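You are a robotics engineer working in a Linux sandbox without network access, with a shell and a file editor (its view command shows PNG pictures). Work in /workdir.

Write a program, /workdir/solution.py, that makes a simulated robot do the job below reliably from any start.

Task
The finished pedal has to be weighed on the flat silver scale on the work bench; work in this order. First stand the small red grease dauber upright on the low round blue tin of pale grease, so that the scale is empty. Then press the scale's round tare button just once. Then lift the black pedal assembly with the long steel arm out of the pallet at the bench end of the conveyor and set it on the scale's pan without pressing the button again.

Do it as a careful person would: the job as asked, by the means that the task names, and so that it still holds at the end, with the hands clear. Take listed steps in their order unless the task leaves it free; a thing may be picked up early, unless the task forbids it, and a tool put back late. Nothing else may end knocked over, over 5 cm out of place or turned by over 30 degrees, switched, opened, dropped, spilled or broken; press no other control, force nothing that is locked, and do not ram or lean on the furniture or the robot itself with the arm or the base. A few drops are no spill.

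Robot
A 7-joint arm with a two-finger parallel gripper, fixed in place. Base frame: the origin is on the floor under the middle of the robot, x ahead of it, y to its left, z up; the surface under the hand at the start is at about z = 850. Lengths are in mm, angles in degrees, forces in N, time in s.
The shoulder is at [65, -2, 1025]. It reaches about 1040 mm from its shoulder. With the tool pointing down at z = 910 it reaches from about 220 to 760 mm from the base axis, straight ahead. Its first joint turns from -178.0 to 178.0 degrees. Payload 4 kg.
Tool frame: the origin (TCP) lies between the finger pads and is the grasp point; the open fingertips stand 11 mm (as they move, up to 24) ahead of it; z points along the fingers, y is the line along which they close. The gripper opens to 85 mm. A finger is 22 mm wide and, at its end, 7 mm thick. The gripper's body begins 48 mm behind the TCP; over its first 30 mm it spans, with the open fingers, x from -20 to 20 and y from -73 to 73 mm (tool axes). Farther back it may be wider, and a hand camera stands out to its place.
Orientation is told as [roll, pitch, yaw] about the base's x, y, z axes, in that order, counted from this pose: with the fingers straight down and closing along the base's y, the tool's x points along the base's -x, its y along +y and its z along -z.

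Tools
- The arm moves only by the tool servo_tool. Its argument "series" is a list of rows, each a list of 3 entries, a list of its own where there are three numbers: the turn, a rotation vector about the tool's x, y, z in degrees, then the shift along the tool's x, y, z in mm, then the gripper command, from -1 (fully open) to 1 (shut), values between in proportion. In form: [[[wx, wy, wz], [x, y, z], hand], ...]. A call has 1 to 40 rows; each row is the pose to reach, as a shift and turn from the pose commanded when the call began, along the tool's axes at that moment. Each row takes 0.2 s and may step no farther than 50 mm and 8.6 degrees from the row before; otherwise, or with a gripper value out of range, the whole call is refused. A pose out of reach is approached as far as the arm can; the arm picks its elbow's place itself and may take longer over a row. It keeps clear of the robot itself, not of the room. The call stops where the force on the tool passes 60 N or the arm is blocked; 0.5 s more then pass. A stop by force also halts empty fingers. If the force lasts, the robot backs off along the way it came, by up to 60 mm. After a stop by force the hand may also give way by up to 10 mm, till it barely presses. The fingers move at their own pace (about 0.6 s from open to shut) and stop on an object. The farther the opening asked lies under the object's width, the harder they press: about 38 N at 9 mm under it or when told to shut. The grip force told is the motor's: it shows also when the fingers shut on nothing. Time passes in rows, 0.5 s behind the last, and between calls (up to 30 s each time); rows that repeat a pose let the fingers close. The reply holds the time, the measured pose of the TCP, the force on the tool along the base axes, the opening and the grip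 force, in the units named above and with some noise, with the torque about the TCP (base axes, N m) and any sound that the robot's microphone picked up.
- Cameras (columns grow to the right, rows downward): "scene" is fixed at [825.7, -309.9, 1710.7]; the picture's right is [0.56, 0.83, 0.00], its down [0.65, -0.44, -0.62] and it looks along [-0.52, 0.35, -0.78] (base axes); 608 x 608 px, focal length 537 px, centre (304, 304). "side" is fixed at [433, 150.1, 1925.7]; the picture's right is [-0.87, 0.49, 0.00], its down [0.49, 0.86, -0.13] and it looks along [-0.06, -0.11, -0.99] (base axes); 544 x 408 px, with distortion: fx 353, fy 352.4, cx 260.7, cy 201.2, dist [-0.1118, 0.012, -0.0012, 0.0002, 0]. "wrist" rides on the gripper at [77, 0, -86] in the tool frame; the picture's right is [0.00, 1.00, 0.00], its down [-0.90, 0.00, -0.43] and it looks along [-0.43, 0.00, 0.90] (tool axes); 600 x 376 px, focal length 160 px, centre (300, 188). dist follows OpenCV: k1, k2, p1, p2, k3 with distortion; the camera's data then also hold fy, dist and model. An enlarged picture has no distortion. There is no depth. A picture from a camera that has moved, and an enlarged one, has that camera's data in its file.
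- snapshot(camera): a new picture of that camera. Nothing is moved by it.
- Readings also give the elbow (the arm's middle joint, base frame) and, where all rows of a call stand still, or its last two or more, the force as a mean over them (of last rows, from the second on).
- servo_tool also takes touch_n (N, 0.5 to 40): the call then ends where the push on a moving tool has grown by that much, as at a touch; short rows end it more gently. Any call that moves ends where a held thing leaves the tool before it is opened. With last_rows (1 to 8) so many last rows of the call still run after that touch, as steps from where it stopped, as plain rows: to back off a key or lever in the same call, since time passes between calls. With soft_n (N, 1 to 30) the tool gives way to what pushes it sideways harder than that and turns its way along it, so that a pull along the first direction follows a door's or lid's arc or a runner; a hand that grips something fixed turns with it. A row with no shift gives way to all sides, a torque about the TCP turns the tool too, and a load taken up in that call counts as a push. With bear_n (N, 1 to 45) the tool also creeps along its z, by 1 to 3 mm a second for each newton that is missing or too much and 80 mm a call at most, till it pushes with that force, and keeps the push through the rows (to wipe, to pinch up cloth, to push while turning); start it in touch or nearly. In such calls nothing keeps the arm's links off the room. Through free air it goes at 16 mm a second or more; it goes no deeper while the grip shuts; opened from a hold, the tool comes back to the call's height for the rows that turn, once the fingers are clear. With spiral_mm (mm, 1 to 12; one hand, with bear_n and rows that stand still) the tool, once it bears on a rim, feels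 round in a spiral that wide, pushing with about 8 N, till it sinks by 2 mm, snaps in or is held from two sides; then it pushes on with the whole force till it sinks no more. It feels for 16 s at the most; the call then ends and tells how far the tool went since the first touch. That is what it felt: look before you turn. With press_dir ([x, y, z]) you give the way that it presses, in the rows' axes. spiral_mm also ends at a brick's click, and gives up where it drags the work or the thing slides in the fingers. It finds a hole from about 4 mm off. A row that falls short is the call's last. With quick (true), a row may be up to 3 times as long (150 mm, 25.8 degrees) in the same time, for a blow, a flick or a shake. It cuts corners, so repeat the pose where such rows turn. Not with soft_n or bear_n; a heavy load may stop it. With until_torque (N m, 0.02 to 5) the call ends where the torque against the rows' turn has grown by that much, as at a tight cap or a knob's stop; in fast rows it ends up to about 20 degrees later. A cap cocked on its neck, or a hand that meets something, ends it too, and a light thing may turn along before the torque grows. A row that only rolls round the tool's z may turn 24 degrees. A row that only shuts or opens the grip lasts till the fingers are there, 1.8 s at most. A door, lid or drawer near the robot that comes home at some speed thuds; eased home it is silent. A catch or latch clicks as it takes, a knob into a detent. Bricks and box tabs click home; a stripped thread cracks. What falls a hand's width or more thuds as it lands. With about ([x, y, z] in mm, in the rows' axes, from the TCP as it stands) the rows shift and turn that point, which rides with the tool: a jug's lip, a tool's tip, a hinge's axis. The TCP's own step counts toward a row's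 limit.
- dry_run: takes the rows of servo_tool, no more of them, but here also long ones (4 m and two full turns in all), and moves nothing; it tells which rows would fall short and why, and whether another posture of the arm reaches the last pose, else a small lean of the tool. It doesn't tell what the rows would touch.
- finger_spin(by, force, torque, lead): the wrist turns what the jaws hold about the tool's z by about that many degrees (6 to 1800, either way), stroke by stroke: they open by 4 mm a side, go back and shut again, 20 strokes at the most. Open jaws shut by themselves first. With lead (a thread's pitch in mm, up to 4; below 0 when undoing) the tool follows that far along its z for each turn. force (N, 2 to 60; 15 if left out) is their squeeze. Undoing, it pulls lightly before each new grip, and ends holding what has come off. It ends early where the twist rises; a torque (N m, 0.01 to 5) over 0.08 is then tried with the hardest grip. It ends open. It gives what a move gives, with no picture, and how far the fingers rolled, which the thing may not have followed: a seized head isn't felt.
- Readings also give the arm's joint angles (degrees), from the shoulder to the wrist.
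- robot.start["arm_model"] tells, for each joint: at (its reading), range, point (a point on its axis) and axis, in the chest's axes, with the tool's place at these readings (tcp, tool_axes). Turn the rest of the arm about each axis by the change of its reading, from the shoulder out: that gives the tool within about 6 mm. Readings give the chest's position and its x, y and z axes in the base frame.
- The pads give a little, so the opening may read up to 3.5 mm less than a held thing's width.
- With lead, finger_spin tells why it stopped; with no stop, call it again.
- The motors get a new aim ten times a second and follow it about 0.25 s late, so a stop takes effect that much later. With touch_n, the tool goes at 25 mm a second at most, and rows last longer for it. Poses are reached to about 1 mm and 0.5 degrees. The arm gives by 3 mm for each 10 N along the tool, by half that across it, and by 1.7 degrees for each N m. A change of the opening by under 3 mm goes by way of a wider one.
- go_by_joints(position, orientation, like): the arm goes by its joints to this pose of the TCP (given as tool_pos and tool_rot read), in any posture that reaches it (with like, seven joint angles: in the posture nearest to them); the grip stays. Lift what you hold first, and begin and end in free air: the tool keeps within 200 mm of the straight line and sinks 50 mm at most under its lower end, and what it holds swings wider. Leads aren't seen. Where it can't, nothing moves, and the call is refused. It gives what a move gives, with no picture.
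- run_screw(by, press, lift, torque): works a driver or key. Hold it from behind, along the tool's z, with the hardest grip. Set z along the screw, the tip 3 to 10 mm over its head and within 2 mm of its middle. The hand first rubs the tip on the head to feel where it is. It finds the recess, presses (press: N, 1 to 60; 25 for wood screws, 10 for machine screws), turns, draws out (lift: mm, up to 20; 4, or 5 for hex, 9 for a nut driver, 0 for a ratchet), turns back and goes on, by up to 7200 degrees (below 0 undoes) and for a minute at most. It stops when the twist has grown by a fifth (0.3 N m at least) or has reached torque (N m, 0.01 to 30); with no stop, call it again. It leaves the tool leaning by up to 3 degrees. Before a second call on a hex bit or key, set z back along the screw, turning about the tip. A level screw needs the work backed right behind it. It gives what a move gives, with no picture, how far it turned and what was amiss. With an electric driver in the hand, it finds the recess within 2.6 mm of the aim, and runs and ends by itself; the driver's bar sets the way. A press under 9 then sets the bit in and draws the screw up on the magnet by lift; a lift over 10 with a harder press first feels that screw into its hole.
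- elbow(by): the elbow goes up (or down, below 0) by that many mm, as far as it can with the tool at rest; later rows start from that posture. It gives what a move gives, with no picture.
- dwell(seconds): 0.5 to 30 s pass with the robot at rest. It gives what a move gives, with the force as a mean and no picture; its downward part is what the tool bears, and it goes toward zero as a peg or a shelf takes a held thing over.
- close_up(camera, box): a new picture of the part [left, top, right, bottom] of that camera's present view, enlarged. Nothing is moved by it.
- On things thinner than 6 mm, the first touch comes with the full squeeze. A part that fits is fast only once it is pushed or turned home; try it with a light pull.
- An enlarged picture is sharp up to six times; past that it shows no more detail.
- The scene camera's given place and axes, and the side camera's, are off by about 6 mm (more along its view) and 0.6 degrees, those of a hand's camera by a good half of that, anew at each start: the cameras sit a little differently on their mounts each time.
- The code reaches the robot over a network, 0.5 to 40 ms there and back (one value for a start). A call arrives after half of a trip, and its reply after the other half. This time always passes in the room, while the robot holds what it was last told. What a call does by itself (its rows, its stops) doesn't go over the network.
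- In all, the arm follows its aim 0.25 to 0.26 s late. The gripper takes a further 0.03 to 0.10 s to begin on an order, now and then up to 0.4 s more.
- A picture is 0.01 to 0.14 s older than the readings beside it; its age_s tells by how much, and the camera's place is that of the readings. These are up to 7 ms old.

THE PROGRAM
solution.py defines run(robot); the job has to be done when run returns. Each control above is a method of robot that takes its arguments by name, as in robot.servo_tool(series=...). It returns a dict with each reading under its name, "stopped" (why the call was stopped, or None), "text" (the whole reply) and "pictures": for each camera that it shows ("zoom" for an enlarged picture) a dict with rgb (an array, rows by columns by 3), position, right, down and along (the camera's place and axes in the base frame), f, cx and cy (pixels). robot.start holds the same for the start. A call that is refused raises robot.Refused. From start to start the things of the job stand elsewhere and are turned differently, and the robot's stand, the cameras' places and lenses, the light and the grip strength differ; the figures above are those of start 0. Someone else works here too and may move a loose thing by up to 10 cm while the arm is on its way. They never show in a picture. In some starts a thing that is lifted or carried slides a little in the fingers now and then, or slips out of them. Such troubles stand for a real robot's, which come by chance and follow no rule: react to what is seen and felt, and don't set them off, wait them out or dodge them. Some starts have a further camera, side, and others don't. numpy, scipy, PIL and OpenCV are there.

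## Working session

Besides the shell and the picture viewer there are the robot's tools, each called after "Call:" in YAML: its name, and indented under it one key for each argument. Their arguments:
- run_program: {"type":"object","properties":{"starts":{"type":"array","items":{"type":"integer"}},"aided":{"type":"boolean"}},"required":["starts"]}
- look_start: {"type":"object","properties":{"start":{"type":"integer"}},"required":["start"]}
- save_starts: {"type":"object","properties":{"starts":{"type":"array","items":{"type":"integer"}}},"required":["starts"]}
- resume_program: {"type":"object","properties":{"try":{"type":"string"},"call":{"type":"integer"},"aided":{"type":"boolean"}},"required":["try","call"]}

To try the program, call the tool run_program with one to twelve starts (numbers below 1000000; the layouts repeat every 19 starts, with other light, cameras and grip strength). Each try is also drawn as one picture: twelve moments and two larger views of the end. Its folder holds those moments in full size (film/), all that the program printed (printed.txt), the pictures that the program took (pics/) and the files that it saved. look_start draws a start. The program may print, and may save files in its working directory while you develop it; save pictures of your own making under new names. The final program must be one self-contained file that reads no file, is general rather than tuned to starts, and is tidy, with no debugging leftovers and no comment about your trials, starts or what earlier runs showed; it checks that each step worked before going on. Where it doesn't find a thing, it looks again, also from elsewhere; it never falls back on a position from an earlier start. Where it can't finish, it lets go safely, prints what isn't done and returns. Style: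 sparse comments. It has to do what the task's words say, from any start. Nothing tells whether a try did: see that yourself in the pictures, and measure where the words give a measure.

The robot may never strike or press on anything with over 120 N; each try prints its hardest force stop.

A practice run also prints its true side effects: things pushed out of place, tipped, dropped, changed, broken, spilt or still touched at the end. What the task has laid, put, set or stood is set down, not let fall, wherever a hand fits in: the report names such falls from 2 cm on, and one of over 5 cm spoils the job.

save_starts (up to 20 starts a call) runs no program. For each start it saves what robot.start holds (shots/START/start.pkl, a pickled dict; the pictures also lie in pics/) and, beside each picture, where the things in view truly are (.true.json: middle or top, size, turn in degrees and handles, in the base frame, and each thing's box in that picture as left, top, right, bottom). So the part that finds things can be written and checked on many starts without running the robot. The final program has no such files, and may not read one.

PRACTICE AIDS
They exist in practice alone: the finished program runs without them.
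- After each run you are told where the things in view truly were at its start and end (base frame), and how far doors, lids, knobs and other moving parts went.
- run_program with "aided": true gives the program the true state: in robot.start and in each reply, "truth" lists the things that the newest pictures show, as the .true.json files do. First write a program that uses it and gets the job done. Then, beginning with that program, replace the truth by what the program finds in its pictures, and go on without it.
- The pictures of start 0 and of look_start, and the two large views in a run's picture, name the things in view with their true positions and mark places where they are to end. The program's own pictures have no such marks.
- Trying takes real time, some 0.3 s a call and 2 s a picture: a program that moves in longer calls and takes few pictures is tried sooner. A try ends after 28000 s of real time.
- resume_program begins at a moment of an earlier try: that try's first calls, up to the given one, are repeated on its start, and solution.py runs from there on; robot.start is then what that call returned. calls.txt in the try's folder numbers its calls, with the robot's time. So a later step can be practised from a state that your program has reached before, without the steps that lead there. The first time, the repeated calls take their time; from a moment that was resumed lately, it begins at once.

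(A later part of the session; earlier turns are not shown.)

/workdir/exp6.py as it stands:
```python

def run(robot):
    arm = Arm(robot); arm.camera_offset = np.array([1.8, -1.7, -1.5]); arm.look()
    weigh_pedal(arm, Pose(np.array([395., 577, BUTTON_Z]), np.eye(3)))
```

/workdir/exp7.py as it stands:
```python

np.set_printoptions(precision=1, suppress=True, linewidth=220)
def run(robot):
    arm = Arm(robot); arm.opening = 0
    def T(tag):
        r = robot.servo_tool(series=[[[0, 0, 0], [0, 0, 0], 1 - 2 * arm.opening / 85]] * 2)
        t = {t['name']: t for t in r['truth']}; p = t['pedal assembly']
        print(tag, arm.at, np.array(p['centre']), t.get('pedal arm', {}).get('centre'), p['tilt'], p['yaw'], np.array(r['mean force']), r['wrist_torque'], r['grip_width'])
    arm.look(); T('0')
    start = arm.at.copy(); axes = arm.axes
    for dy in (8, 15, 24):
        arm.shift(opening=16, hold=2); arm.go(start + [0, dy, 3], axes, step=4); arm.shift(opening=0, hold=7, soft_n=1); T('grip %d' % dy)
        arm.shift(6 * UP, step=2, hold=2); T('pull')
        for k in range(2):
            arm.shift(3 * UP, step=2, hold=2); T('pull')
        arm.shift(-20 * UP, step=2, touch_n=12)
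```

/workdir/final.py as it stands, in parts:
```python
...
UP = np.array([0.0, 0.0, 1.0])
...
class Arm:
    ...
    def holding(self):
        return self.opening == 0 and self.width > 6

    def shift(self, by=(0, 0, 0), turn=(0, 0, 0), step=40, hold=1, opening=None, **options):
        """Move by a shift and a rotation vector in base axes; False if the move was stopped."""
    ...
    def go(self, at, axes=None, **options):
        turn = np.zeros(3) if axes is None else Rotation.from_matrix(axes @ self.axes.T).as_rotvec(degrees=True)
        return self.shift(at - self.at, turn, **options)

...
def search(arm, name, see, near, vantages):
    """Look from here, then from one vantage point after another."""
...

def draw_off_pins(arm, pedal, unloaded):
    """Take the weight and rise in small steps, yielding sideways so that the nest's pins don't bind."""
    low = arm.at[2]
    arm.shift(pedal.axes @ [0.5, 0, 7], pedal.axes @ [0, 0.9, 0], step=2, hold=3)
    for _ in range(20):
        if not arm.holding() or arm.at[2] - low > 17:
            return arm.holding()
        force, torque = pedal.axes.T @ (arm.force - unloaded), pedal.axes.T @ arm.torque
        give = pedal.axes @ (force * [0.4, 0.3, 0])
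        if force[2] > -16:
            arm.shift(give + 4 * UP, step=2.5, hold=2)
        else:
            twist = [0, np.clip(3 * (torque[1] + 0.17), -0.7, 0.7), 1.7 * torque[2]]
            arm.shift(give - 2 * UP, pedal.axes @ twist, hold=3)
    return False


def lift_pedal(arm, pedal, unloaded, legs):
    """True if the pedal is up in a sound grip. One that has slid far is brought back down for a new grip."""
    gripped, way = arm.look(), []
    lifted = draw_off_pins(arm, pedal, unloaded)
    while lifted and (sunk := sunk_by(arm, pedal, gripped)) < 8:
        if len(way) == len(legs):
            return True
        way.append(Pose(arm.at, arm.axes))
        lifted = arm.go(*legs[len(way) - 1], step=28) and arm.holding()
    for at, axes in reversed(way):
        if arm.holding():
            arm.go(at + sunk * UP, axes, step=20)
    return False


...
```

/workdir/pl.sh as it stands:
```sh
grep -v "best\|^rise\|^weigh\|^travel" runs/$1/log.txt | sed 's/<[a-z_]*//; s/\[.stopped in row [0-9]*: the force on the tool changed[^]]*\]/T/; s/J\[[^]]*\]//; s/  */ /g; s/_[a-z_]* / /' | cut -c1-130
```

Call:
resume_program:
  try: "036_start9"
  call: 88
  aided: true

```text
start 9: the program ran to its end; ended at 171 s after 35 calls; force stops 0; side effects: pedal arm is still touched; pedal was dropped, not set down; pedal assembly was let fall 5 cm into its place; picture: runs/038_start9/film.png
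truly, at the start (base frame, mm): grease dauber middle [443.0, 435.0, 903.0], turned 17.0 degrees; grease tin middle [235.0, 675.0, 862.0], turned -144.0 degrees; parts scale tare button middle [395.0, 577.0, 869.0], slid to -0.0 (shut 0.0, open 2.0); pedal assembly middle [575.0, -148.0, 955.0], turned 180.0 degrees; parts scale pan top [450.0, 473.0, 868.0], turned 180.0 degrees; pedal arm middle [522.0, -16.0, 992.0], turned to -0.0 degrees (shut 0.0, open 13.0); black block middle [507.0, 47.0, 918.0], turned 180.0 degrees; fixture pallet middle [585.0, -50.0, 921.0], turned 180.0 degrees
truly, at the end (base frame, mm): grease dauber middle [233.0, 676.0, 909.0], turned 44.0 degrees; grease tin middle [235.0, 675.0, 862.0], turned -144.0 degrees; parts scale tare button middle [395.0, 577.0, 869.0], slid to -0.0 (shut 0.0, open 2.0); pedal assembly middle [576.0, -143.0, 967.0], turned -179.0 degrees; parts scale pan top [450.0, 473.0, 868.0], turned 180.0 degrees; pedal arm middle [520.0, -10.0, 995.0], turned to -0.0 degrees (shut 0.0, open 13.0); fixture pallet middle [585.0, -50.0, 921.0], turned 180.0 degrees; black block middle [507.0, 47.0, 918.0], turned 180.0 degrees
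truly, parts that move: parts scale tare button slides from 0 (shut) to 2 (open) mm: -0 at the start, -0 to -0 on the way, -0 at the end; pedal arm turns from 0 (shut) to 13 (open) degrees: -0 at the start, -0 to -0 on the way, -0 at the end
0 [ 568.1 -103.1  999.8] [ 576. -143.  967.] [520.0, -10.0, 995.0] 4 -179.0 [-0.2 -0.   0. ] [-0.02, -0.01, -0.04] 11.9
grip 8 [ 568.   -94.9 1002.8] [ 576. -143.  967.] [520.0, -10.0, 995.0] 4 -179.0 [-1.6 -0.1  0.1] [0.0, 0.0, -0.02] 12.2
pull [ 567.9  -95.1 1003.2] [ 576. -143.  967.] [520.0, -11.0, 996.0] 4 -179.0 [ -1.1  -2.  -16.3] [-0.22, -0.09, 0.07] 12.2
pull [ 567.5  -94.8 1005.9] [ 576. -143.  967.] [519.0, -11.0, 996.0] 4 -179.0 [ -1.9  -1.8 -16.2] [-0.17, -0.14, 0.08] 12.2
pull [ 567.4  -94.6 1009.1] [ 576. -143.  967.] [519.0, -11.0, 996.0] 4 -179.0 [ -1.6  -1.8 -15.9] [-0.13, -0.08, 0.12] 12.2
grip 15 [ 567.6  -88.  1002.3] [ 576. -143.  967.] [520.0, -10.0, 995.0] 4 -179.0 [-1.3 -0.2  0.2] [0.04, -0.03, 0.02] 11.9
pull [ 567.4  -88.1 1002.6] [ 576. -143.  967.] [520.0, -10.0, 996.0] 4 -179.0 [ -1.1  -2.3 -15.6] [-0.13, -0.14, 0.11] 11.9
pull [ 567.5  -88.  1005.5] [ 576. -143.  967.] [520.0, -11.0, 996.0] 4 -179.0 [ -3.   -2.1 -16.4] [-0.18, -0.16, 0.13] 11.9
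pull [ 567.2  -87.6 1008.2] [ 576. -143.  967.] [520.0, -11.0, 996.0] 4 -179.0 [ -3.9  -1.  -17.3] [-0.16, -0.18, 0.09] 11.9
grip 24 [ 567.7  -79.5 1002.5] [ 576. -143.  967.] [520.0, -10.0, 995.0] 4 -179.0 [-0.4  0.3  0.2] [0.02, 0.06, 0.1] 11.8
pull [ 567.5  -79.7 1002.7] [ 576. -143.  967.] [520.0, -11.0, 996.0] 4 -179.0 [ -1.6  -2.2 -15. ] [-0.08, -0.16, 0.08] 11.8
pull [ 567.3  -79.9 1004.9] [ 576. -143.  967.] [519.0, -11.0, 996.0] 4 -179.0 [ -2.8  -2.3 -17.6] [-0.19, -0.22, 0.09] 11.8
pull [ 567.3  -79.5 1008.8] [ 576. -143.  967.] [519.0, -11.0, 996.0] 4 -179.0 [ -2.8  -2.3 -16.4] [-0.12, -0.2, 0.07] 11.8
```

```bash
cd /workdir && python - <<'E'
s=open('exp7.py').read()
i=s.index("    start = arm.at.copy()")
s=s[:i]+"""    arm.shift(-4 * UP, hold=2); T('press')
    for turn in (-1, -1, -1, -1, 2, 2, 2, -2):
        arm.shift([0, -0.9 * turn * -1, -0.5], np.array([0, 0, float(turn)]), hold=2); T('yaw %d' % turn)
    arm.shift(8 * UP, step=2, hold=2); T('pull')
    for k in range(3):
        arm.shift(3 * UP, step=2, hold=2); T('pull')
"""
open('exp7.py','w').write(s)
E
cat final.py exp7.py > solution.py
```

```text
(no output)
```

Call:
resume_program:
  try: "036_start9"
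  call: 88
  aided: true

```text
start 9: the program ran to its end; ended at 152 s after 28 calls; force stops 0; side effects: pedal arm is still touched; pedal was dropped, not set down; pedal assembly was let fall 5 cm into its place; picture: runs/039_start9/film.png
truly, at the start (base frame, mm): grease dauber middle [443.0, 435.0, 903.0], turned 17.0 degrees; grease tin middle [235.0, 675.0, 862.0], turned -144.0 degrees; parts scale tare button middle [395.0, 577.0, 869.0], slid to -0.0 (shut 0.0, open 2.0); pedal assembly middle [575.0, -148.0, 955.0], turned 180.0 degrees; parts scale pan top [450.0, 473.0, 868.0], turned 180.0 degrees; pedal arm middle [522.0, -16.0, 992.0], turned to -0.0 degrees (shut 0.0, open 13.0); black block middle [507.0, 47.0, 918.0], turned 180.0 degrees; fixture pallet middle [585.0, -50.0, 921.0], turned 180.0 degrees
truly, at the end (base frame, mm): grease dauber middle [233.0, 676.0, 909.0], turned 44.0 degrees; grease tin middle [235.0, 675.0, 862.0], turned -144.0 degrees; parts scale tare button middle [395.0, 577.0, 869.0], slid to -0.0 (shut 0.0, open 2.0); pedal assembly middle [575.0, -145.0, 966.0], turned -180.0 degrees; parts scale pan top [450.0, 473.0, 868.0], turned 180.0 degrees; pedal arm middle [521.0, -12.0, 996.0], turned to -0.0 degrees (shut 0.0, open 13.0); fixture pallet middle [585.0, -50.0, 921.0], turned 180.0 degrees; black block middle [507.0, 47.0, 918.0], turned 180.0 degrees
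truly, parts that move: parts scale tare button slides from 0 (shut) to 2 (open) mm: -0 at the start, -0 to -0 on the way, -0 at the end; pedal arm turns from 0 (shut) to 13 (open) degrees: -0 at the start, -0 to -0 on the way, -0 at the end
0 [ 568.1 -103.1  999.8] [ 576. -143.  967.] [520.0, -10.0, 995.0] 4 -179.0 [-0.2 -0.   0.1] [0.03, 0.08, 0.03] 11.9
press [ 568.1 -103.1  999.7] [ 576. -143.  967.] [520.0, -10.0, 995.0] 4 -179.0 [-1.1  0.2  6.6] [0.05, 0.13, -0.03] 11.9
yaw -1 [ 568.  -103.1  999.6] [ 576. -143.  967.] [520.0, -10.0, 995.0] 4 -179.0 [-1.7  0.1  7.8] [-0.05, -0.12, 0.17] 11.9
yaw -1 [ 567.9 -103.2  999.6] [ 576. -143.  967.] [520.0, -10.0, 995.0] 4 -179.0 [-2.4  0.8  8. ] [0.17, -0.13, 0.49] 11.9
yaw -1 [ 567.8 -103.4  999.5] [ 576. -143.  967.] [520.0, -10.0, 995.0] 4 -179.0 [-0.7  1.9  9.8] [0.16, 0.03, 0.57] 12.5
yaw -1 [ 567.9 -106.1  998. ] [ 575. -145.  966.] [523.0, -11.0, 996.0] 3 180.0 [ 1.7 -0.2  8.1] [0.16, 0.29, 0.61] 12.4
yaw 2 [ 569.2 -105.9  997.4] [ 576. -146.  965.] [524.0, -12.0, 996.0] 3 180.0 [ 3.2 -2.4  6.4] [0.24, 0.41, 0.21] 12.0
yaw 2 [ 569.5 -105.6  997.1] [ 576. -145.  965.] [524.0, -12.0, 996.0] 3 180.0 [ 2.5 -4.1  8. ] [-0.03, 0.4, -0.42] 12.3
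yaw 2 [ 569.5 -105.3  996.8] [ 576. -145.  964.] [524.0, -12.0, 996.0] 3 180.0 [ 3.  -4.6  7.6] [-0.09, 0.21, -0.51] 13.3
yaw -2 [ 569.3 -105.7  996.5] [ 576. -146.  964.] [524.0, -12.0, 996.0] 3 180.0 [ 3.7 -3.9  7.3] [0.08, 0.31, -0.33] 12.4
pull [ 569.1 -106.   996.7] [ 576. -146.  964.] [524.0, -12.0, 996.0] 3 180.0 [ 3.4 -4.1  0.3] [0.0, 0.13, -0.47] 11.7
pull [ 568.8 -105.8  996.9] [ 575. -146.  964.] [523.0, -12.0, 996.0] 3 180.0 [ 3.4 -3.9 -3. ] [-0.05, 0.05, -0.42] 11.7
pull [ 568.  -105.1  998.1] [ 575. -145.  966.] [521.0, -12.0, 996.0] 3 -180.0 [ 2.6 -2.6 -7.4] [-0.16, -0.2, -0.24] 11.7
pull [ 567.7 -104.9  998.5] [ 575. -145.  966.] [521.0, -12.0, 996.0] 3 -180.0 [  1.   -2.6 -12.8] [-0.2, -0.3, -0.23] 11.7
```

```bash
cd /workdir && python - <<'E'
s=open('exp7.py').read()
i=s.index("    arm.shift(-4 * UP, hold=2)")
s=s[:i]+"""    down = (arm.axes.T @ -UP).tolist()
    for turn in (6, -12, 12, -12, 6, 0):
        arm.shift(turn=turn * UP, hold=5, bear_n=20, press_dir=down); T('yaw %d' % turn)
    arm.shift(opening=16, hold=2); T('open')
    arm.shift(opening=0, hold=7, soft_n=1); T('shut')
    arm.shift(7 * UP, step=2, hold=2); T('pull')
    for k in range(3):
        arm.shift(3 * UP, step=2, hold=2); T('pull')
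"""
open('exp7.py','w').write(s)
E
cat final.py exp7.py > solution.py
```

```text
(no output)
```

Call:
resume_program:
  try: "036_start9"
  call: 88
  aided: true

```text
start 9: the program ran to its end; ended at 156 s after 26 calls; force stops 0; side effects: pedal arm is still touched; pedal was dropped, not set down; pedal assembly was let fall 5 cm into its place; picture: runs/040_start9/film.png
truly, at the start (base frame, mm): grease dauber middle [443.0, 435.0, 903.0], turned 17.0 degrees; grease tin middle [235.0, 675.0, 862.0], turned -144.0 degrees; parts scale tare button middle [395.0, 577.0, 869.0], slid to -0.0 (shut 0.0, open 2.0); pedal assembly middle [575.0, -148.0, 955.0], turned 180.0 degrees; parts scale pan top [450.0, 473.0, 868.0], turned 180.0 degrees; pedal arm middle [522.0, -16.0, 992.0], turned to -0.0 degrees (shut 0.0, open 13.0); black block middle [507.0, 47.0, 918.0], turned 180.0 degrees; fixture pallet middle [585.0, -50.0, 921.0], turned 180.0 degrees
truly, at the end (base frame, mm): grease dauber middle [233.0, 676.0, 909.0], turned 44.0 degrees; grease tin middle [235.0, 675.0, 862.0], turned -144.0 degrees; parts scale tare button middle [395.0, 577.0, 869.0], slid to -0.0 (shut 0.0, open 2.0); pedal assembly middle [576.0, -143.0, 967.0], turned -179.0 degrees; parts scale pan top [450.0, 473.0, 868.0], turned 180.0 degrees; pedal arm middle [519.0, -11.0, 996.0], turned to -0.0 degrees (shut 0.0, open 13.0); fixture pallet middle [585.0, -50.0, 921.0], turned 180.0 degrees; black block middle [507.0, 47.0, 918.0], turned 180.0 degrees
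truly, parts that move: parts scale tare button slides from 0 (shut) to 2 (open) mm: -0 at the start, -0 to -0 on the way, -0 at the end; pedal arm turns from 0 (shut) to 13 (open) degrees: -0 at the start, -0 to -0 on the way, -0 at the end
0 [ 568.1 -103.1  999.8] [ 576. -143.  967.] [520.0, -10.0, 995.0] 4 -179.0 [-0.2 -0.   0.1] [0.01, -0.02, -0.01] 11.9
yaw 6 [ 568.4 -103.   998.8] [ 576. -143.  967.] [520.0, -10.0, 995.0] 4 -179.0 [-3.6  0.7 19.8] [0.03, -0.3, -0.65] 13.8
yaw -12 [ 567.8 -102.3  998.1] [ 576. -143.  967.] [520.0, -10.0, 995.0] 4 -179.0 [-3.3 -0.  19.2] [-0.28, 0.06, 0.66] 14.4
yaw 12 [ 568.  -103.4  998. ] [ 576. -143.  967.] [520.0, -10.0, 995.0] 4 -179.0 [-8.2  1.8 20.1] [-0.26, -0.84, -1.4] 13.7
yaw -12 [ 567.6 -102.6  998. ] [ 576. -143.  967.] [520.0, -10.0, 995.0] 4 -179.0 [-3.1 -0.4 21. ] [-0.31, 0.17, 0.97] 14.0
yaw 6 [ 567.7 -103.1  998. ] [ 576. -143.  967.] [520.0, -10.0, 995.0] 4 -179.0 [-4.1  1.3 20.7] [-0.06, -0.04, -0.15] 11.9
yaw 0 [ 567.7 -103.1  998. ] [ 576. -143.  967.] [520.0, -10.0, 995.0] 4 -179.0 [-3.2 -0.4 18.9] [-0.08, -0.06, -0.13] 11.9
open [ 567.5 -103.5  998.7] [ 576. -143.  967.] [520.0, -10.0, 995.0] 4 -179.0 [-0.5 -1.1  2.2] [-0.04, -0.07, -0.05] 15.7
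shut [ 567.9 -103.4  998.6] [ 576. -143.  967.] [520.0, -10.0, 995.0] 4 -179.0 [-0.2 -0.6  0.1] [-0.01, -0.07, -0.02] 12.0
pull [ 567.6 -103.2 1000.6] [ 576. -143.  967.] [519.0, -11.0, 996.0] 4 -179.0 [ -1.3  -2.4 -17.2] [-0.16, -0.08, 0.05] 12.0
pull [ 567.4 -103.  1004.4] [ 576. -143.  967.] [519.0, -11.0, 996.0] 4 -179.0 [ -1.2  -2.3 -16.2] [-0.21, -0.06, 0.07] 12.0
pull [ 567.6 -102.6 1007.7] [ 576. -143.  967.] [519.0, -11.0, 996.0] 4 -179.0 [ -2.5  -0.4 -15.3] [-0.16, -0.04, 0.1] 12.0
pull [ 567.3 -102.7 1010.4] [ 576. -143.  967.] [519.0, -11.0, 996.0] 4 -179.0 [ -2.9  -0.1 -16.2] [-0.11, -0.06, 0.07] 12.0
```

```bash
cd /workdir && python - <<'E'
s=open('exp7.py').read()
s=s.replace("""    for turn in (6, -12, 12, -12, 6, 0):
        arm.shift(turn=turn * UP, hold=5, bear_n=20, press_dir=down); T('yaw %d' % turn)
""","""    for turn, f in ((6, 5), (-12, 5), (6, 5), (0, 30), (3, 30), (-6, 30), (3, 30)):
        arm.shift(turn=turn * UP, hold=5, bear_n=f, press_dir=down); T('yaw %d' % turn)
""")
open('exp7.py','w').write(s)
E
cat final.py exp7.py > solution.py
```

```text
(no output)
```

Call:
resume_program:
  try: "036_start9"
  call: 88
  aided: true

```text
start 9: the program ran to its end; ended at 158 s after 28 calls; force stops 0; side effects: pedal arm is still touched; pedal was dropped, not set down; pedal assembly was let fall 5 cm into its place; picture: runs/041_start9/film.png
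truly, at the start (base frame, mm): grease dauber middle [443.0, 435.0, 903.0], turned 17.0 degrees; grease tin middle [235.0, 675.0, 862.0], turned -144.0 degrees; parts scale tare button middle [395.0, 577.0, 869.0], slid to -0.0 (shut 0.0, open 2.0); pedal assembly middle [575.0, -148.0, 955.0], turned 180.0 degrees; parts scale pan top [450.0, 473.0, 868.0], turned 180.0 degrees; pedal arm middle [522.0, -16.0, 992.0], turned to -0.0 degrees (shut 0.0, open 13.0); black block middle [507.0, 47.0, 918.0], turned 180.0 degrees; fixture pallet middle [585.0, -50.0, 921.0], turned 180.0 degrees
truly, at the end (base frame, mm): grease dauber middle [233.0, 676.0, 909.0], turned 44.0 degrees; grease tin middle [235.0, 675.0, 862.0], turned -144.0 degrees; parts scale tare button middle [395.0, 577.0, 869.0], slid to -0.0 (shut 0.0, open 2.0); pedal assembly middle [575.0, -147.0, 962.0], turned 180.0 degrees; parts scale pan top [450.0, 473.0, 868.0], turned 180.0 degrees; pedal arm middle [523.0, -13.0, 996.0], turned to -0.0 degrees (shut 0.0, open 13.0); fixture pallet middle [585.0, -50.0, 921.0], turned 180.0 degrees; black block middle [507.0, 47.0, 918.0], turned 180.0 degrees
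truly, parts that move: parts scale tare button slides from 0 (shut) to 2 (open) mm: -0 at the start, -0 to -0 on the way, -0 at the end; pedal arm turns from 0 (shut) to 13 (open) degrees: -0 at the start, -0 to -0 on the way, -0 at the end
0 [ 568.1 -103.1  999.8] [ 576. -143.  967.] [520.0, -10.0, 995.0] 4 -179.0 [-0.2 -0.   0.1] [0.05, 0.05, 0.04] 11.9
yaw 6 [ 568.4 -103.1  999.7] [ 576. -143.  967.] [520.0, -10.0, 995.0] 4 -179.0 [-0.7  0.8  5.3] [-0.19, -0.39, -0.8] 13.9
yaw -12 [ 567.7 -104.6  998.6] [ 574. -145.  967.] [523.0, -10.0, 995.0] 4 179.0 [-0.7 -3.5  4.8] [-0.02, 0.4, 0.66] 13.2
yaw 6 [ 568.9 -104.1  998.2] [ 576. -145.  966.] [523.0, -11.0, 996.0] 3 -180.0 [ 1.1 -1.7  4.5] [0.04, 0.15, -0.43] 12.1
yaw 0 [ 570.6 -105.8  992.8] [ 577. -146.  962.] [525.0, -13.0, 996.0] 3 180.0 [ 2.3 -3.1 28.2] [-0.04, 0.42, -0.25] 13.4
yaw 3 [ 570.8 -105.7  992.5] [ 577. -146.  962.] [526.0, -13.0, 996.0] 3 180.0 [ 0.  -2.  31.4] [0.03, 0.23, -0.87] 14.2
yaw -6 [ 570.2 -105.7  992.1] [ 577. -146.  961.] [525.0, -13.0, 996.0] 3 180.0 [ 1.  -3.4 29.5] [-0.45, 0.27, 0.3] 13.6
yaw 3 [ 570.3 -105.6  991.8] [ 577. -146.  961.] [525.0, -13.0, 996.0] 3 180.0 [-0.6 -2.2 29.3] [-0.18, 0.08, -0.59] 13.6
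open [ 570.6 -106.   992.9] [ 576. -147.  961.] [525.0, -13.0, 996.0] 2 180.0 [-1.1 -1.   2.7] [0.0, -0.1, 0.01] 15.2
shut [ 569.8 -106.5  992.8] [ 576. -147.  961.] [524.0, -14.0, 996.0] 2 180.0 [ 0.  -0.2 -0.3] [-0.02, -0.02, -0.06] 12.2
pull [ 569.  -105.8  994.3] [ 575. -147.  962.] [523.0, -14.0, 996.0] 2 180.0 [ -3.3  -0.6 -16.4] [-0.22, -0.05, 0.09] 12.2
pull [ 569.1 -105.8  996.4] [ 575. -146.  962.] [523.0, -13.0, 996.0] 2 180.0 [ -3.   -0.1 -17.2] [-0.22, -0.05, 0.1] 12.2
pull [ 568.7 -105.6  999.3] [ 575. -146.  962.] [523.0, -13.0, 996.0] 2 180.0 [ -2.4  -0.1 -17.5] [-0.16, -0.09, 0.05] 12.2
pull [ 569.  -105.8 1002.3] [ 575. -147.  962.] [523.0, -13.0, 996.0] 2 180.0 [ -4.3   0.3 -17.4] [-0.18, -0.03, 0.05] 12.2
```

```bash
cd /workdir && python - <<'E'
s=open('exp7.py').read()
i=s.index("    down = (arm")
s=s[:i]+"""    start = arm.at.copy(); axes = arm.axes
    for dy, dz in ((60, -2),):
        arm.shift(opening=20, hold=2); arm.go(start + [0, dy, 4], axes, step=5, touch_n=8); arm.go(start + [0, dy, dz], axes, step=3, touch_n=8)
        arm.shift(opening=0, hold=7, soft_n=1); T('grip %d' % dy)
        for k in range(6):
            arm.shift([0, -0.5, 3.5], step=2, hold=2); T('pull')
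        arm.shift(-30 * UP, step=2, touch_n=12); T('down')
    arm.shift(opening=20, hold=2); arm.go(start + [0, 6, 4], axes, step=5, touch_n=8); arm.go(start + [0, 6, -9], axes, step=3, touch_n=8)
    arm.shift(opening=0, hold=7, soft_n=1); T('grip')
    for k in range(4):
        arm.shift(4 * UP, step=2, hold=2); T('pull')
"""
open('exp7.py','w').write(s)
E
cat final.py exp7.py > solution.py
```

```text
(no output)
```

Call:
resume_program:
  try: "036_start9"
  call: 88
  aided: true

```text
start 9: the program ran to its end; ended at 169 s after 34 calls; force stops 0; side effects: pedal arm is still touched; pedal was dropped, not set down; pedal assembly was let fall 5 cm into its place; picture: runs/042_start9/film.png
truly, at the start (base frame, mm): grease dauber middle [443.0, 435.0, 903.0], turned 17.0 degrees; grease tin middle [235.0, 675.0, 862.0], turned -144.0 degrees; parts scale tare button middle [395.0, 577.0, 869.0], slid to -0.0 (shut 0.0, open 2.0); pedal assembly middle [575.0, -148.0, 955.0], turned 180.0 degrees; parts scale pan top [450.0, 473.0, 868.0], turned 180.0 degrees; pedal arm middle [522.0, -16.0, 992.0], turned to -0.0 degrees (shut 0.0, open 13.0); black block middle [507.0, 47.0, 918.0], turned 180.0 degrees; fixture pallet middle [585.0, -50.0, 921.0], turned 180.0 degrees
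truly, at the end (base frame, mm): grease dauber middle [233.0, 676.0, 909.0], turned 44.0 degrees; grease tin middle [235.0, 675.0, 862.0], turned -144.0 degrees; parts scale tare button middle [395.0, 577.0, 869.0], slid to -0.0 (shut 0.0, open 2.0); pedal assembly middle [576.0, -144.0, 968.0], turned -179.0 degrees; parts scale pan top [450.0, 473.0, 868.0], turned 180.0 degrees; pedal arm middle [519.0, -11.0, 996.0], turned to -0.0 degrees (shut 0.0, open 13.0); fixture pallet middle [585.0, -50.0, 921.0], turned 180.0 degrees; black block middle [507.0, 47.0, 918.0], turned 180.0 degrees
truly, parts that move: parts scale tare button slides from 0 (shut) to 2 (open) mm: -0 at the start, -0 to -0 on the way, -0 at the end; pedal arm turns from 0 (shut) to 13 (open) degrees: -0 at the start, -0 to -0 on the way, -0 at the end
0 [ 568.1 -103.1  999.8] [ 576. -143.  967.] [520.0, -10.0, 995.0] 4 -179.0 [-0.2 -0.   0.1] [0.05, 0.05, 0.04] 11.9
grip 60 [567.1 -55.  998.3] [ 576. -143.  967.] [520.0, -10.0, 995.0] 4 -179.0 [-0.2 -0.1 -0.1] [0.02, -0.03, 0.12] 12.5
pull [566.8 -55.2 998.6] [ 576. -143.  967.] [520.0, -11.0, 996.0] 4 -179.0 [ 1.1  0.6 -7.1] [-0.04, -0.17, 0.14] 12.5
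pull [566.2 -55.6 999.5] [ 575. -144.  967.] [519.0, -11.0, 996.0] 3 -179.0 [ -2.7  -0.3 -15. ] [-0.07, -0.22, 0.07] 12.5
pull [ 564.8  -56.5 1002.6] [ 575. -144.  967.] [518.0, -12.0, 997.0] 3 -179.0 [ -4.7  -0.4 -17.3] [-0.09, -0.26, -0.03] 12.5
pull [ 564.9  -57.  1005.6] [ 575. -144.  968.] [518.0, -12.0, 997.0] 3 -179.0 [ -7.    0.1 -17.9] [-0.1, -0.21, -0.06] 12.3
pull [ 564.7  -57.1 1009.6] [ 575. -144.  968.] [518.0, -12.0, 997.0] 3 -179.0 [ -6.4   0.1 -16.5] [-0.13, -0.12, 0.0] 12.3
pull [ 564.5  -57.4 1012.4] [ 575. -145.  968.] [517.0, -13.0, 998.0] 3 -179.0 [ -6.5  -0.1 -17.5] [-0.08, -0.12, -0.06] 12.3
down [ 567.2  -55.1 1009.6] [ 576. -143.  967.] [520.0, -10.0, 996.0] 4 -179.0 [-1.5 -0.7 -2.6] [-0.01, 0.11, 0.03] 12.3
grip [ 567.9  -84.1 1005.7] [ 576. -143.  967.] [520.0, -10.0, 995.0] 4 -179.0 [-0.1 -0.5  0.2] [-0.05, -0.04, -0.02] 11.9
pull [ 567.8  -84.2 1005.8] [ 576. -143.  967.] [520.0, -10.0, 996.0] 4 -179.0 [ -1.   -1.7 -12. ] [-0.05, -0.04, 0.05] 11.9
pull [ 567.4  -84.4 1007.9] [ 576. -143.  967.] [519.0, -11.0, 996.0] 4 -179.0 [ -1.2  -2.7 -15.9] [-0.19, -0.04, 0.08] 11.9
pull [ 566.8  -84.2 1011.3] [ 576. -144.  967.] [519.0, -11.0, 996.0] 3 -179.0 [ -1.4  -2.4 -17.2] [-0.2, -0.12, 0.1] 11.9
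pull [ 566.6  -83.8 1015.8] [ 576. -144.  968.] [519.0, -11.0, 996.0] 3 -179.0 [ -2.2  -2.2 -16.3] [-0.18, -0.09, 0.13] 11.9
```

```bash
cd /workdir && python - <<'E'
s=open('exp7.py').read()
i=s.index("    start = arm.at.copy()")
s=s[:i]+"""    start = arm.at.copy(); axes = arm.axes
    arm.shift(3 * UP, hold=2)
    for k in range(5):
        arm.shift([3.5, -0.7, 1], np.array([0, 1.5, 0]), step=2, hold=2); T('lever')
    arm.shift([-17.5, 3.5, 0], np.array([0, -7.5, 0]), step=4, hold=2); T('back')
    for k in range(3):
        arm.shift(4 * UP, step=2, hold=2); T('pull')
"""
open('exp7.py','w').write(s)
E
cat final.py exp7.py > solution.py
```

```text
(no output)
```

Call:
resume_program:
  try: "036_start9"
  call: 88
  aided: true

```text
start 9: the program ran to its end; ended at 146 s after 21 calls; force stops 0; side effects: pedal arm is still touched; pedal was dropped, not set down; pedal assembly was let fall 5 cm into its place; picture: runs/043_start9/film.png
truly, at the start (base frame, mm): grease dauber middle [443.0, 435.0, 903.0], turned 17.0 degrees; grease tin middle [235.0, 675.0, 862.0], turned -144.0 degrees; parts scale tare button middle [395.0, 577.0, 869.0], slid to -0.0 (shut 0.0, open 2.0); pedal assembly middle [575.0, -148.0, 955.0], turned 180.0 degrees; parts scale pan top [450.0, 473.0, 868.0], turned 180.0 degrees; pedal arm middle [522.0, -16.0, 992.0], turned to -0.0 degrees (shut 0.0, open 13.0); black block middle [507.0, 47.0, 918.0], turned 180.0 degrees; fixture pallet middle [585.0, -50.0, 921.0], turned 180.0 degrees
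truly, at the end (base frame, mm): grease dauber middle [233.0, 676.0, 909.0], turned 44.0 degrees; grease tin middle [235.0, 675.0, 862.0], turned -144.0 degrees; parts scale tare button middle [395.0, 577.0, 869.0], slid to -0.0 (shut 0.0, open 2.0); pedal assembly middle [577.0, -142.0, 977.0], turned -179.0 degrees; parts scale pan top [450.0, 473.0, 868.0], turned 180.0 degrees; pedal arm middle [521.0, -9.0, 1001.0], turned to -0.0 degrees (shut 0.0, open 13.0); fixture pallet middle [587.0, -51.0, 921.0], turned -180.0 degrees; black block middle [509.0, 46.0, 918.0], turned -180.0 degrees
truly, parts that move: parts scale tare button slides from 0 (shut) to 2 (open) mm: -0 at the start, -0 to -0 on the way, -0 at the end; pedal arm turns from 0 (shut) to 13 (open) degrees: -0 at the start, -0 to -0 on the way, -0 at the end
0 [ 568.1 -103.1  999.8] [ 576. -143.  967.] [520.0, -10.0, 995.0] 4 -179.0 [-0.2 -0.   0.1] [0.03, 0.08, 0.03] 11.9
lever [ 568.5 -103.1  999.9] [ 576. -143.  967.] [520.0, -10.0, 995.0] 4 -179.0 [ -8.3  -0.1 -10.3] [-0.13, -0.45, 0.03] 11.9
lever [ 568.8 -103.   999.8] [ 576. -143.  967.] [520.0, -10.0, 995.0] 4 -179.0 [-18.    2.1 -11.4] [-0.09, -1.05, -0.13] 12.8
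lever [ 571.1 -103.4 1001. ] [ 578. -143.  967.] [522.0, -10.0, 996.0] 4 -179.0 [-19.2   2.5  -9.8] [-0.21, -0.96, -0.06] 13.6
lever [ 571.6 -103.3 1001.4] [ 579. -143.  968.] [523.0, -10.0, 996.0] 4 -179.0 [-27.6   5.  -10. ] [-0.2, -1.24, -0.1] 14.0
lever [ 584.3 -101.1 1005.2] [ 588. -141.  971.] [535.0, -8.0, 1001.0] 9 -178.0 [-5.3  5.6 -6.4] [-0.05, -0.03, -0.02] 12.1
back [ 569.7 -103.  1005.1] [ 578. -143.  970.] [522.0, -9.0, 996.0] 5 -179.0 [ 3.7 -1.3 -7.4] [0.05, -0.15, -0.02] 12.1
pull [ 569.2 -103.2 1005.5] [ 577. -143.  971.] [522.0, -9.0, 996.0] 5 -179.0 [  1.8  -1.3 -14. ] [-0.02, -0.28, -0.05] 12.1
pull [ 568.3 -101.5 1010.3] [ 577. -142.  973.] [521.0, -8.0, 997.0] 5 -179.0 [  0.5   0.2 -14.8] [-0.18, -0.26, -0.05] 12.1
pull [ 568.6 -102.1 1014.3] [ 577. -142.  977.] [521.0, -9.0, 1001.0] 5 -179.0 [ -0.1   0.1 -14.7] [-0.16, -0.19, 0.01] 12.1
```

```bash
cd /workdir && python - <<'E'
s=open('final.py').read()
i=s.index("def draw_off_pins("); j=s.index("def lift_pedal(")
s=s[:i]+'''def tip_loose(arm, pedal):
    """Tip a pedal that is wedged on its front pin over to the other side until the pin lets go."""
    side, turn, push = pedal.axes @ [3.5, -0.7, 0], pedal.axes @ [0, 1.5, 0], 0
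    for steps in range(1, 7):
        arm.shift(side + UP, turn, step=2, hold=2)
        before, push = push, -arm.force @ pedal.axes[:, 0]
        if not before - 8 < push < 34:
            break
    arm.shift(-steps * side, -steps * turn, step=4, hold=2)


def draw_off_pins(arm, pedal, unloaded):
    """Take the weight and rise in small steps, yielding sideways so that the nest's pins don't bind."""
    low, binds = arm.at[2], 0
    arm.shift(pedal.axes @ [0.5, 0, 7], pedal.axes @ [0, 0.9, 0], step=2, hold=3)
    for _ in range(20):
        if not arm.holding() or arm.at[2] - low > 17:
            return arm.holding()
        force, torque = pedal.axes.T @ (arm.force - unloaded), pedal.axes.T @ arm.torque
        give = pedal.axes @ (force * [0.4, 0.3, 0])
        if force[2] > -16:
            arm.shift(give + 4 * UP, step=2.5, hold=2)
            continue
        twist, binds = [0, np.clip(3 * (torque[1] + 0.17), -0.7, 0.7), 1.7 * torque[2]], binds + 1
        arm.shift(give - 2 * UP, pedal.axes @ twist, hold=3)
        if binds == 3:
            tip_loose(arm, pedal)
    return False


'''+s[j:]
open('final.py','w').write(s)
E
cat final.py exp6.py harness.py > solution.py
```

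```text
(no output)
```

Call:
resume_program:
  try: "029_start9"
  call: 75
  aided: true

```text
start 9: the program ran to its end; ended at 405 s after 212 calls; force stops 0; side effects: none; picture: runs/044_start9/film.png
truly, at the start (base frame, mm): grease dauber middle [443.0, 435.0, 903.0], turned 17.0 degrees; grease tin middle [235.0, 675.0, 862.0], turned -144.0 degrees; parts scale tare button middle [395.0, 577.0, 869.0], slid to -0.0 (shut 0.0, open 2.0); pedal assembly middle [575.0, -148.0, 955.0], turned 180.0 degrees; parts scale pan top [450.0, 473.0, 868.0], turned 180.0 degrees; pedal arm middle [522.0, -16.0, 992.0], turned to -0.0 degrees (shut 0.0, open 13.0); black block middle [507.0, 47.0, 918.0], turned 180.0 degrees; fixture pallet middle [585.0, -50.0, 921.0], turned 180.0 degrees
truly, at the end (base frame, mm): grease dauber middle [233.0, 676.0, 909.0], turned 44.0 degrees; grease tin middle [235.0, 675.0, 862.0], turned -144.0 degrees; parts scale tare button middle [395.0, 577.0, 869.0], slid to -0.0 (shut 0.0, open 2.0); pedal assembly middle [450.0, 453.0, 926.0], turned 179.0 degrees; parts scale pan top [450.0, 473.0, 868.0], turned 180.0 degrees; pedal arm middle [400.0, 586.0, 963.0], turned to -0.0 degrees (shut 0.0, open 13.0); parts scale middle [450.0, 491.0, 859.0], turned 180.0 degrees; cap screw middle [98.0, 553.0, 859.0], turned -82.0 degrees; cap screw middle [93.0, 529.0, 859.0], turned -70.0 degrees; parts bin middle [80.0, 490.0, 885.0], turned 180.0 degrees; cap screw middle [82.0, 514.0, 859.0], turned 112.0 degrees
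truly, parts that move: parts scale tare button slides from 0 (shut) to 2 (open) mm: -0 at the start, -0 to -0 on the way, -0 at the end; pedal arm turns from 0 (shut) to 13 (open) degrees: -0 at the start, -0 to -0 on the way, -0 at the end
```

```bash
cd /workdir && sh pl.sh 044_start9 | grep -v "^grasp\| see " | python -c "
import sys,re
o=''
for l in sys.stdin:
    w=l.split()
    if w[0]=='SUNK': o+=' SUNK'+w[1]; continue
    g=re.findall(r'\[(.*?)\]',l); f=[float(x) for x in g[1].split()]; z=float(g[0].split()[2])
    r=re.search(r'REL \[(.*?)\] (\S+)',l); s='' if not r else '%d/%d/%s'%(z+float(r[1].split()[2]),-float(r[1].split()[2]),r[2])
    if w[0]=='let':
        if not o.endswith('|\n'): o+=' let %s|\n'%s
    else: o+=' %s(%d,%d)%s'%(w[0][0],f[0],f[2],s)
print(o)"
```

```text
 d(0,-17)967/33/4 d(-1,-13)967/33/4 d(0,-16)967/35/4 d(-2,-13)967/35/4 d(0,-14)967/38/4 d(-1,-17)967/41/4 d(0,-12)967/41/4 t(-6,-13)967/41/4 t(-12,-14)967/41/4 t(-19,-14)967/41/4 t(-24,-12)967/43/4 t(-30,-11)967/45/4 t(-41,-11)968/45/4 t(4,-11)968/47/4 d(0,-16)968/47/4 d(-1,-18)968/51/4 SUNK21 let 968/50/4|
 d(0,-16)968/32/4 d(-2,-17)968/36/4 d(0,-13)968/36/4 d(1,-18)968/38/4 d(-1,-13)968/38/4 d(0,-16)968/40/4 d(-2,-16)968/44/4 d(0,-16)968/48/4 d(-1,-17)968/51/4 SUNK21 let 968/51/4|
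 d(-2,-15)967/32/4 d(0,-17)968/36/4 d(0,-13)968/36/4 d(0,-17)968/38/4 d(0,-12)968/39/4 d(-1,-17)968/39/4 d(1,-15)968/39/4 t(-5,-16)968/39/4 t(-10,-16)968/40/4 t(-18,-15)968/40/4 t(-26,-11)968/43/4 t(-31,-10)968/45/4 t(-41,-12)968/45/4 t(2,-6)969/48/5 SUNK17 let 968/48/4|
 d(-1,-15)968/33/5 d(-2,-17)968/37/4 d(1,-14)968/37/4 d(0,-17)969/38/4 d(-1,-13)968/39/4 d(0,-17)969/40/4 d(-1,-13)969/40/4 t(-4,-15)968/40/5 t(-13,-14)968/41/5 t(-20,-16)968/41/5 t(-15,-12)972/44/8 t(-6,-7)972/44/9 t(1,-13)969/44/4 d(-1,-16)969/48/4 d(0,-17)969/51/4 SUNK21 let 968/51/4|
 d(-1,-16)968/32/4 d(0,-17)968/36/4 d(-2,-13)968/36/4 d(0,-17)969/37/4 d(0,-13)969/37/4 d(0,-15)968/41/4 d(-1,-17)969/43/4 d(0,-14)969/43/4 t(-3,-16)967/44/4 t(-7,-16)967/45/5 t(-11,-15)965/48/5 t(-16,-14)965/49/5 t(-22,-13)964/52/5 t(-27,-11)964/54/5 t(2,-6)967/55/4 SUNK21 let 966/55/4|
 d(-2,-15)963/32/3 d(0,-16)963/36/3 d(0,-13)963/36/3 d(0,-16)965/38/2 d(0,-14)964/37/2 d(0,-14)967/37/3 d(0,-14)976/37/3 SUNK8 let 963/37/3|
 d(-1,-15)962/32/2 d(-1,-17)963/35/2 d(0,-13)963/35/2 d(1,-14)966/36/2 d(0,-14)969/36/2 d(0,-14)979/36/2 SUNK6 l(0,-15)1026/36/1 SUNK5 l(0,-14)1108/36/1 SUNK6 >(0,-14)1101/42/3 >(0,-14)1026/42/3 c(0,-14)959/42/3 let 929/44/2|
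```

```bash
cd /workdir && cat final.py harness.py > solution.py
```

```text
(no output)
```

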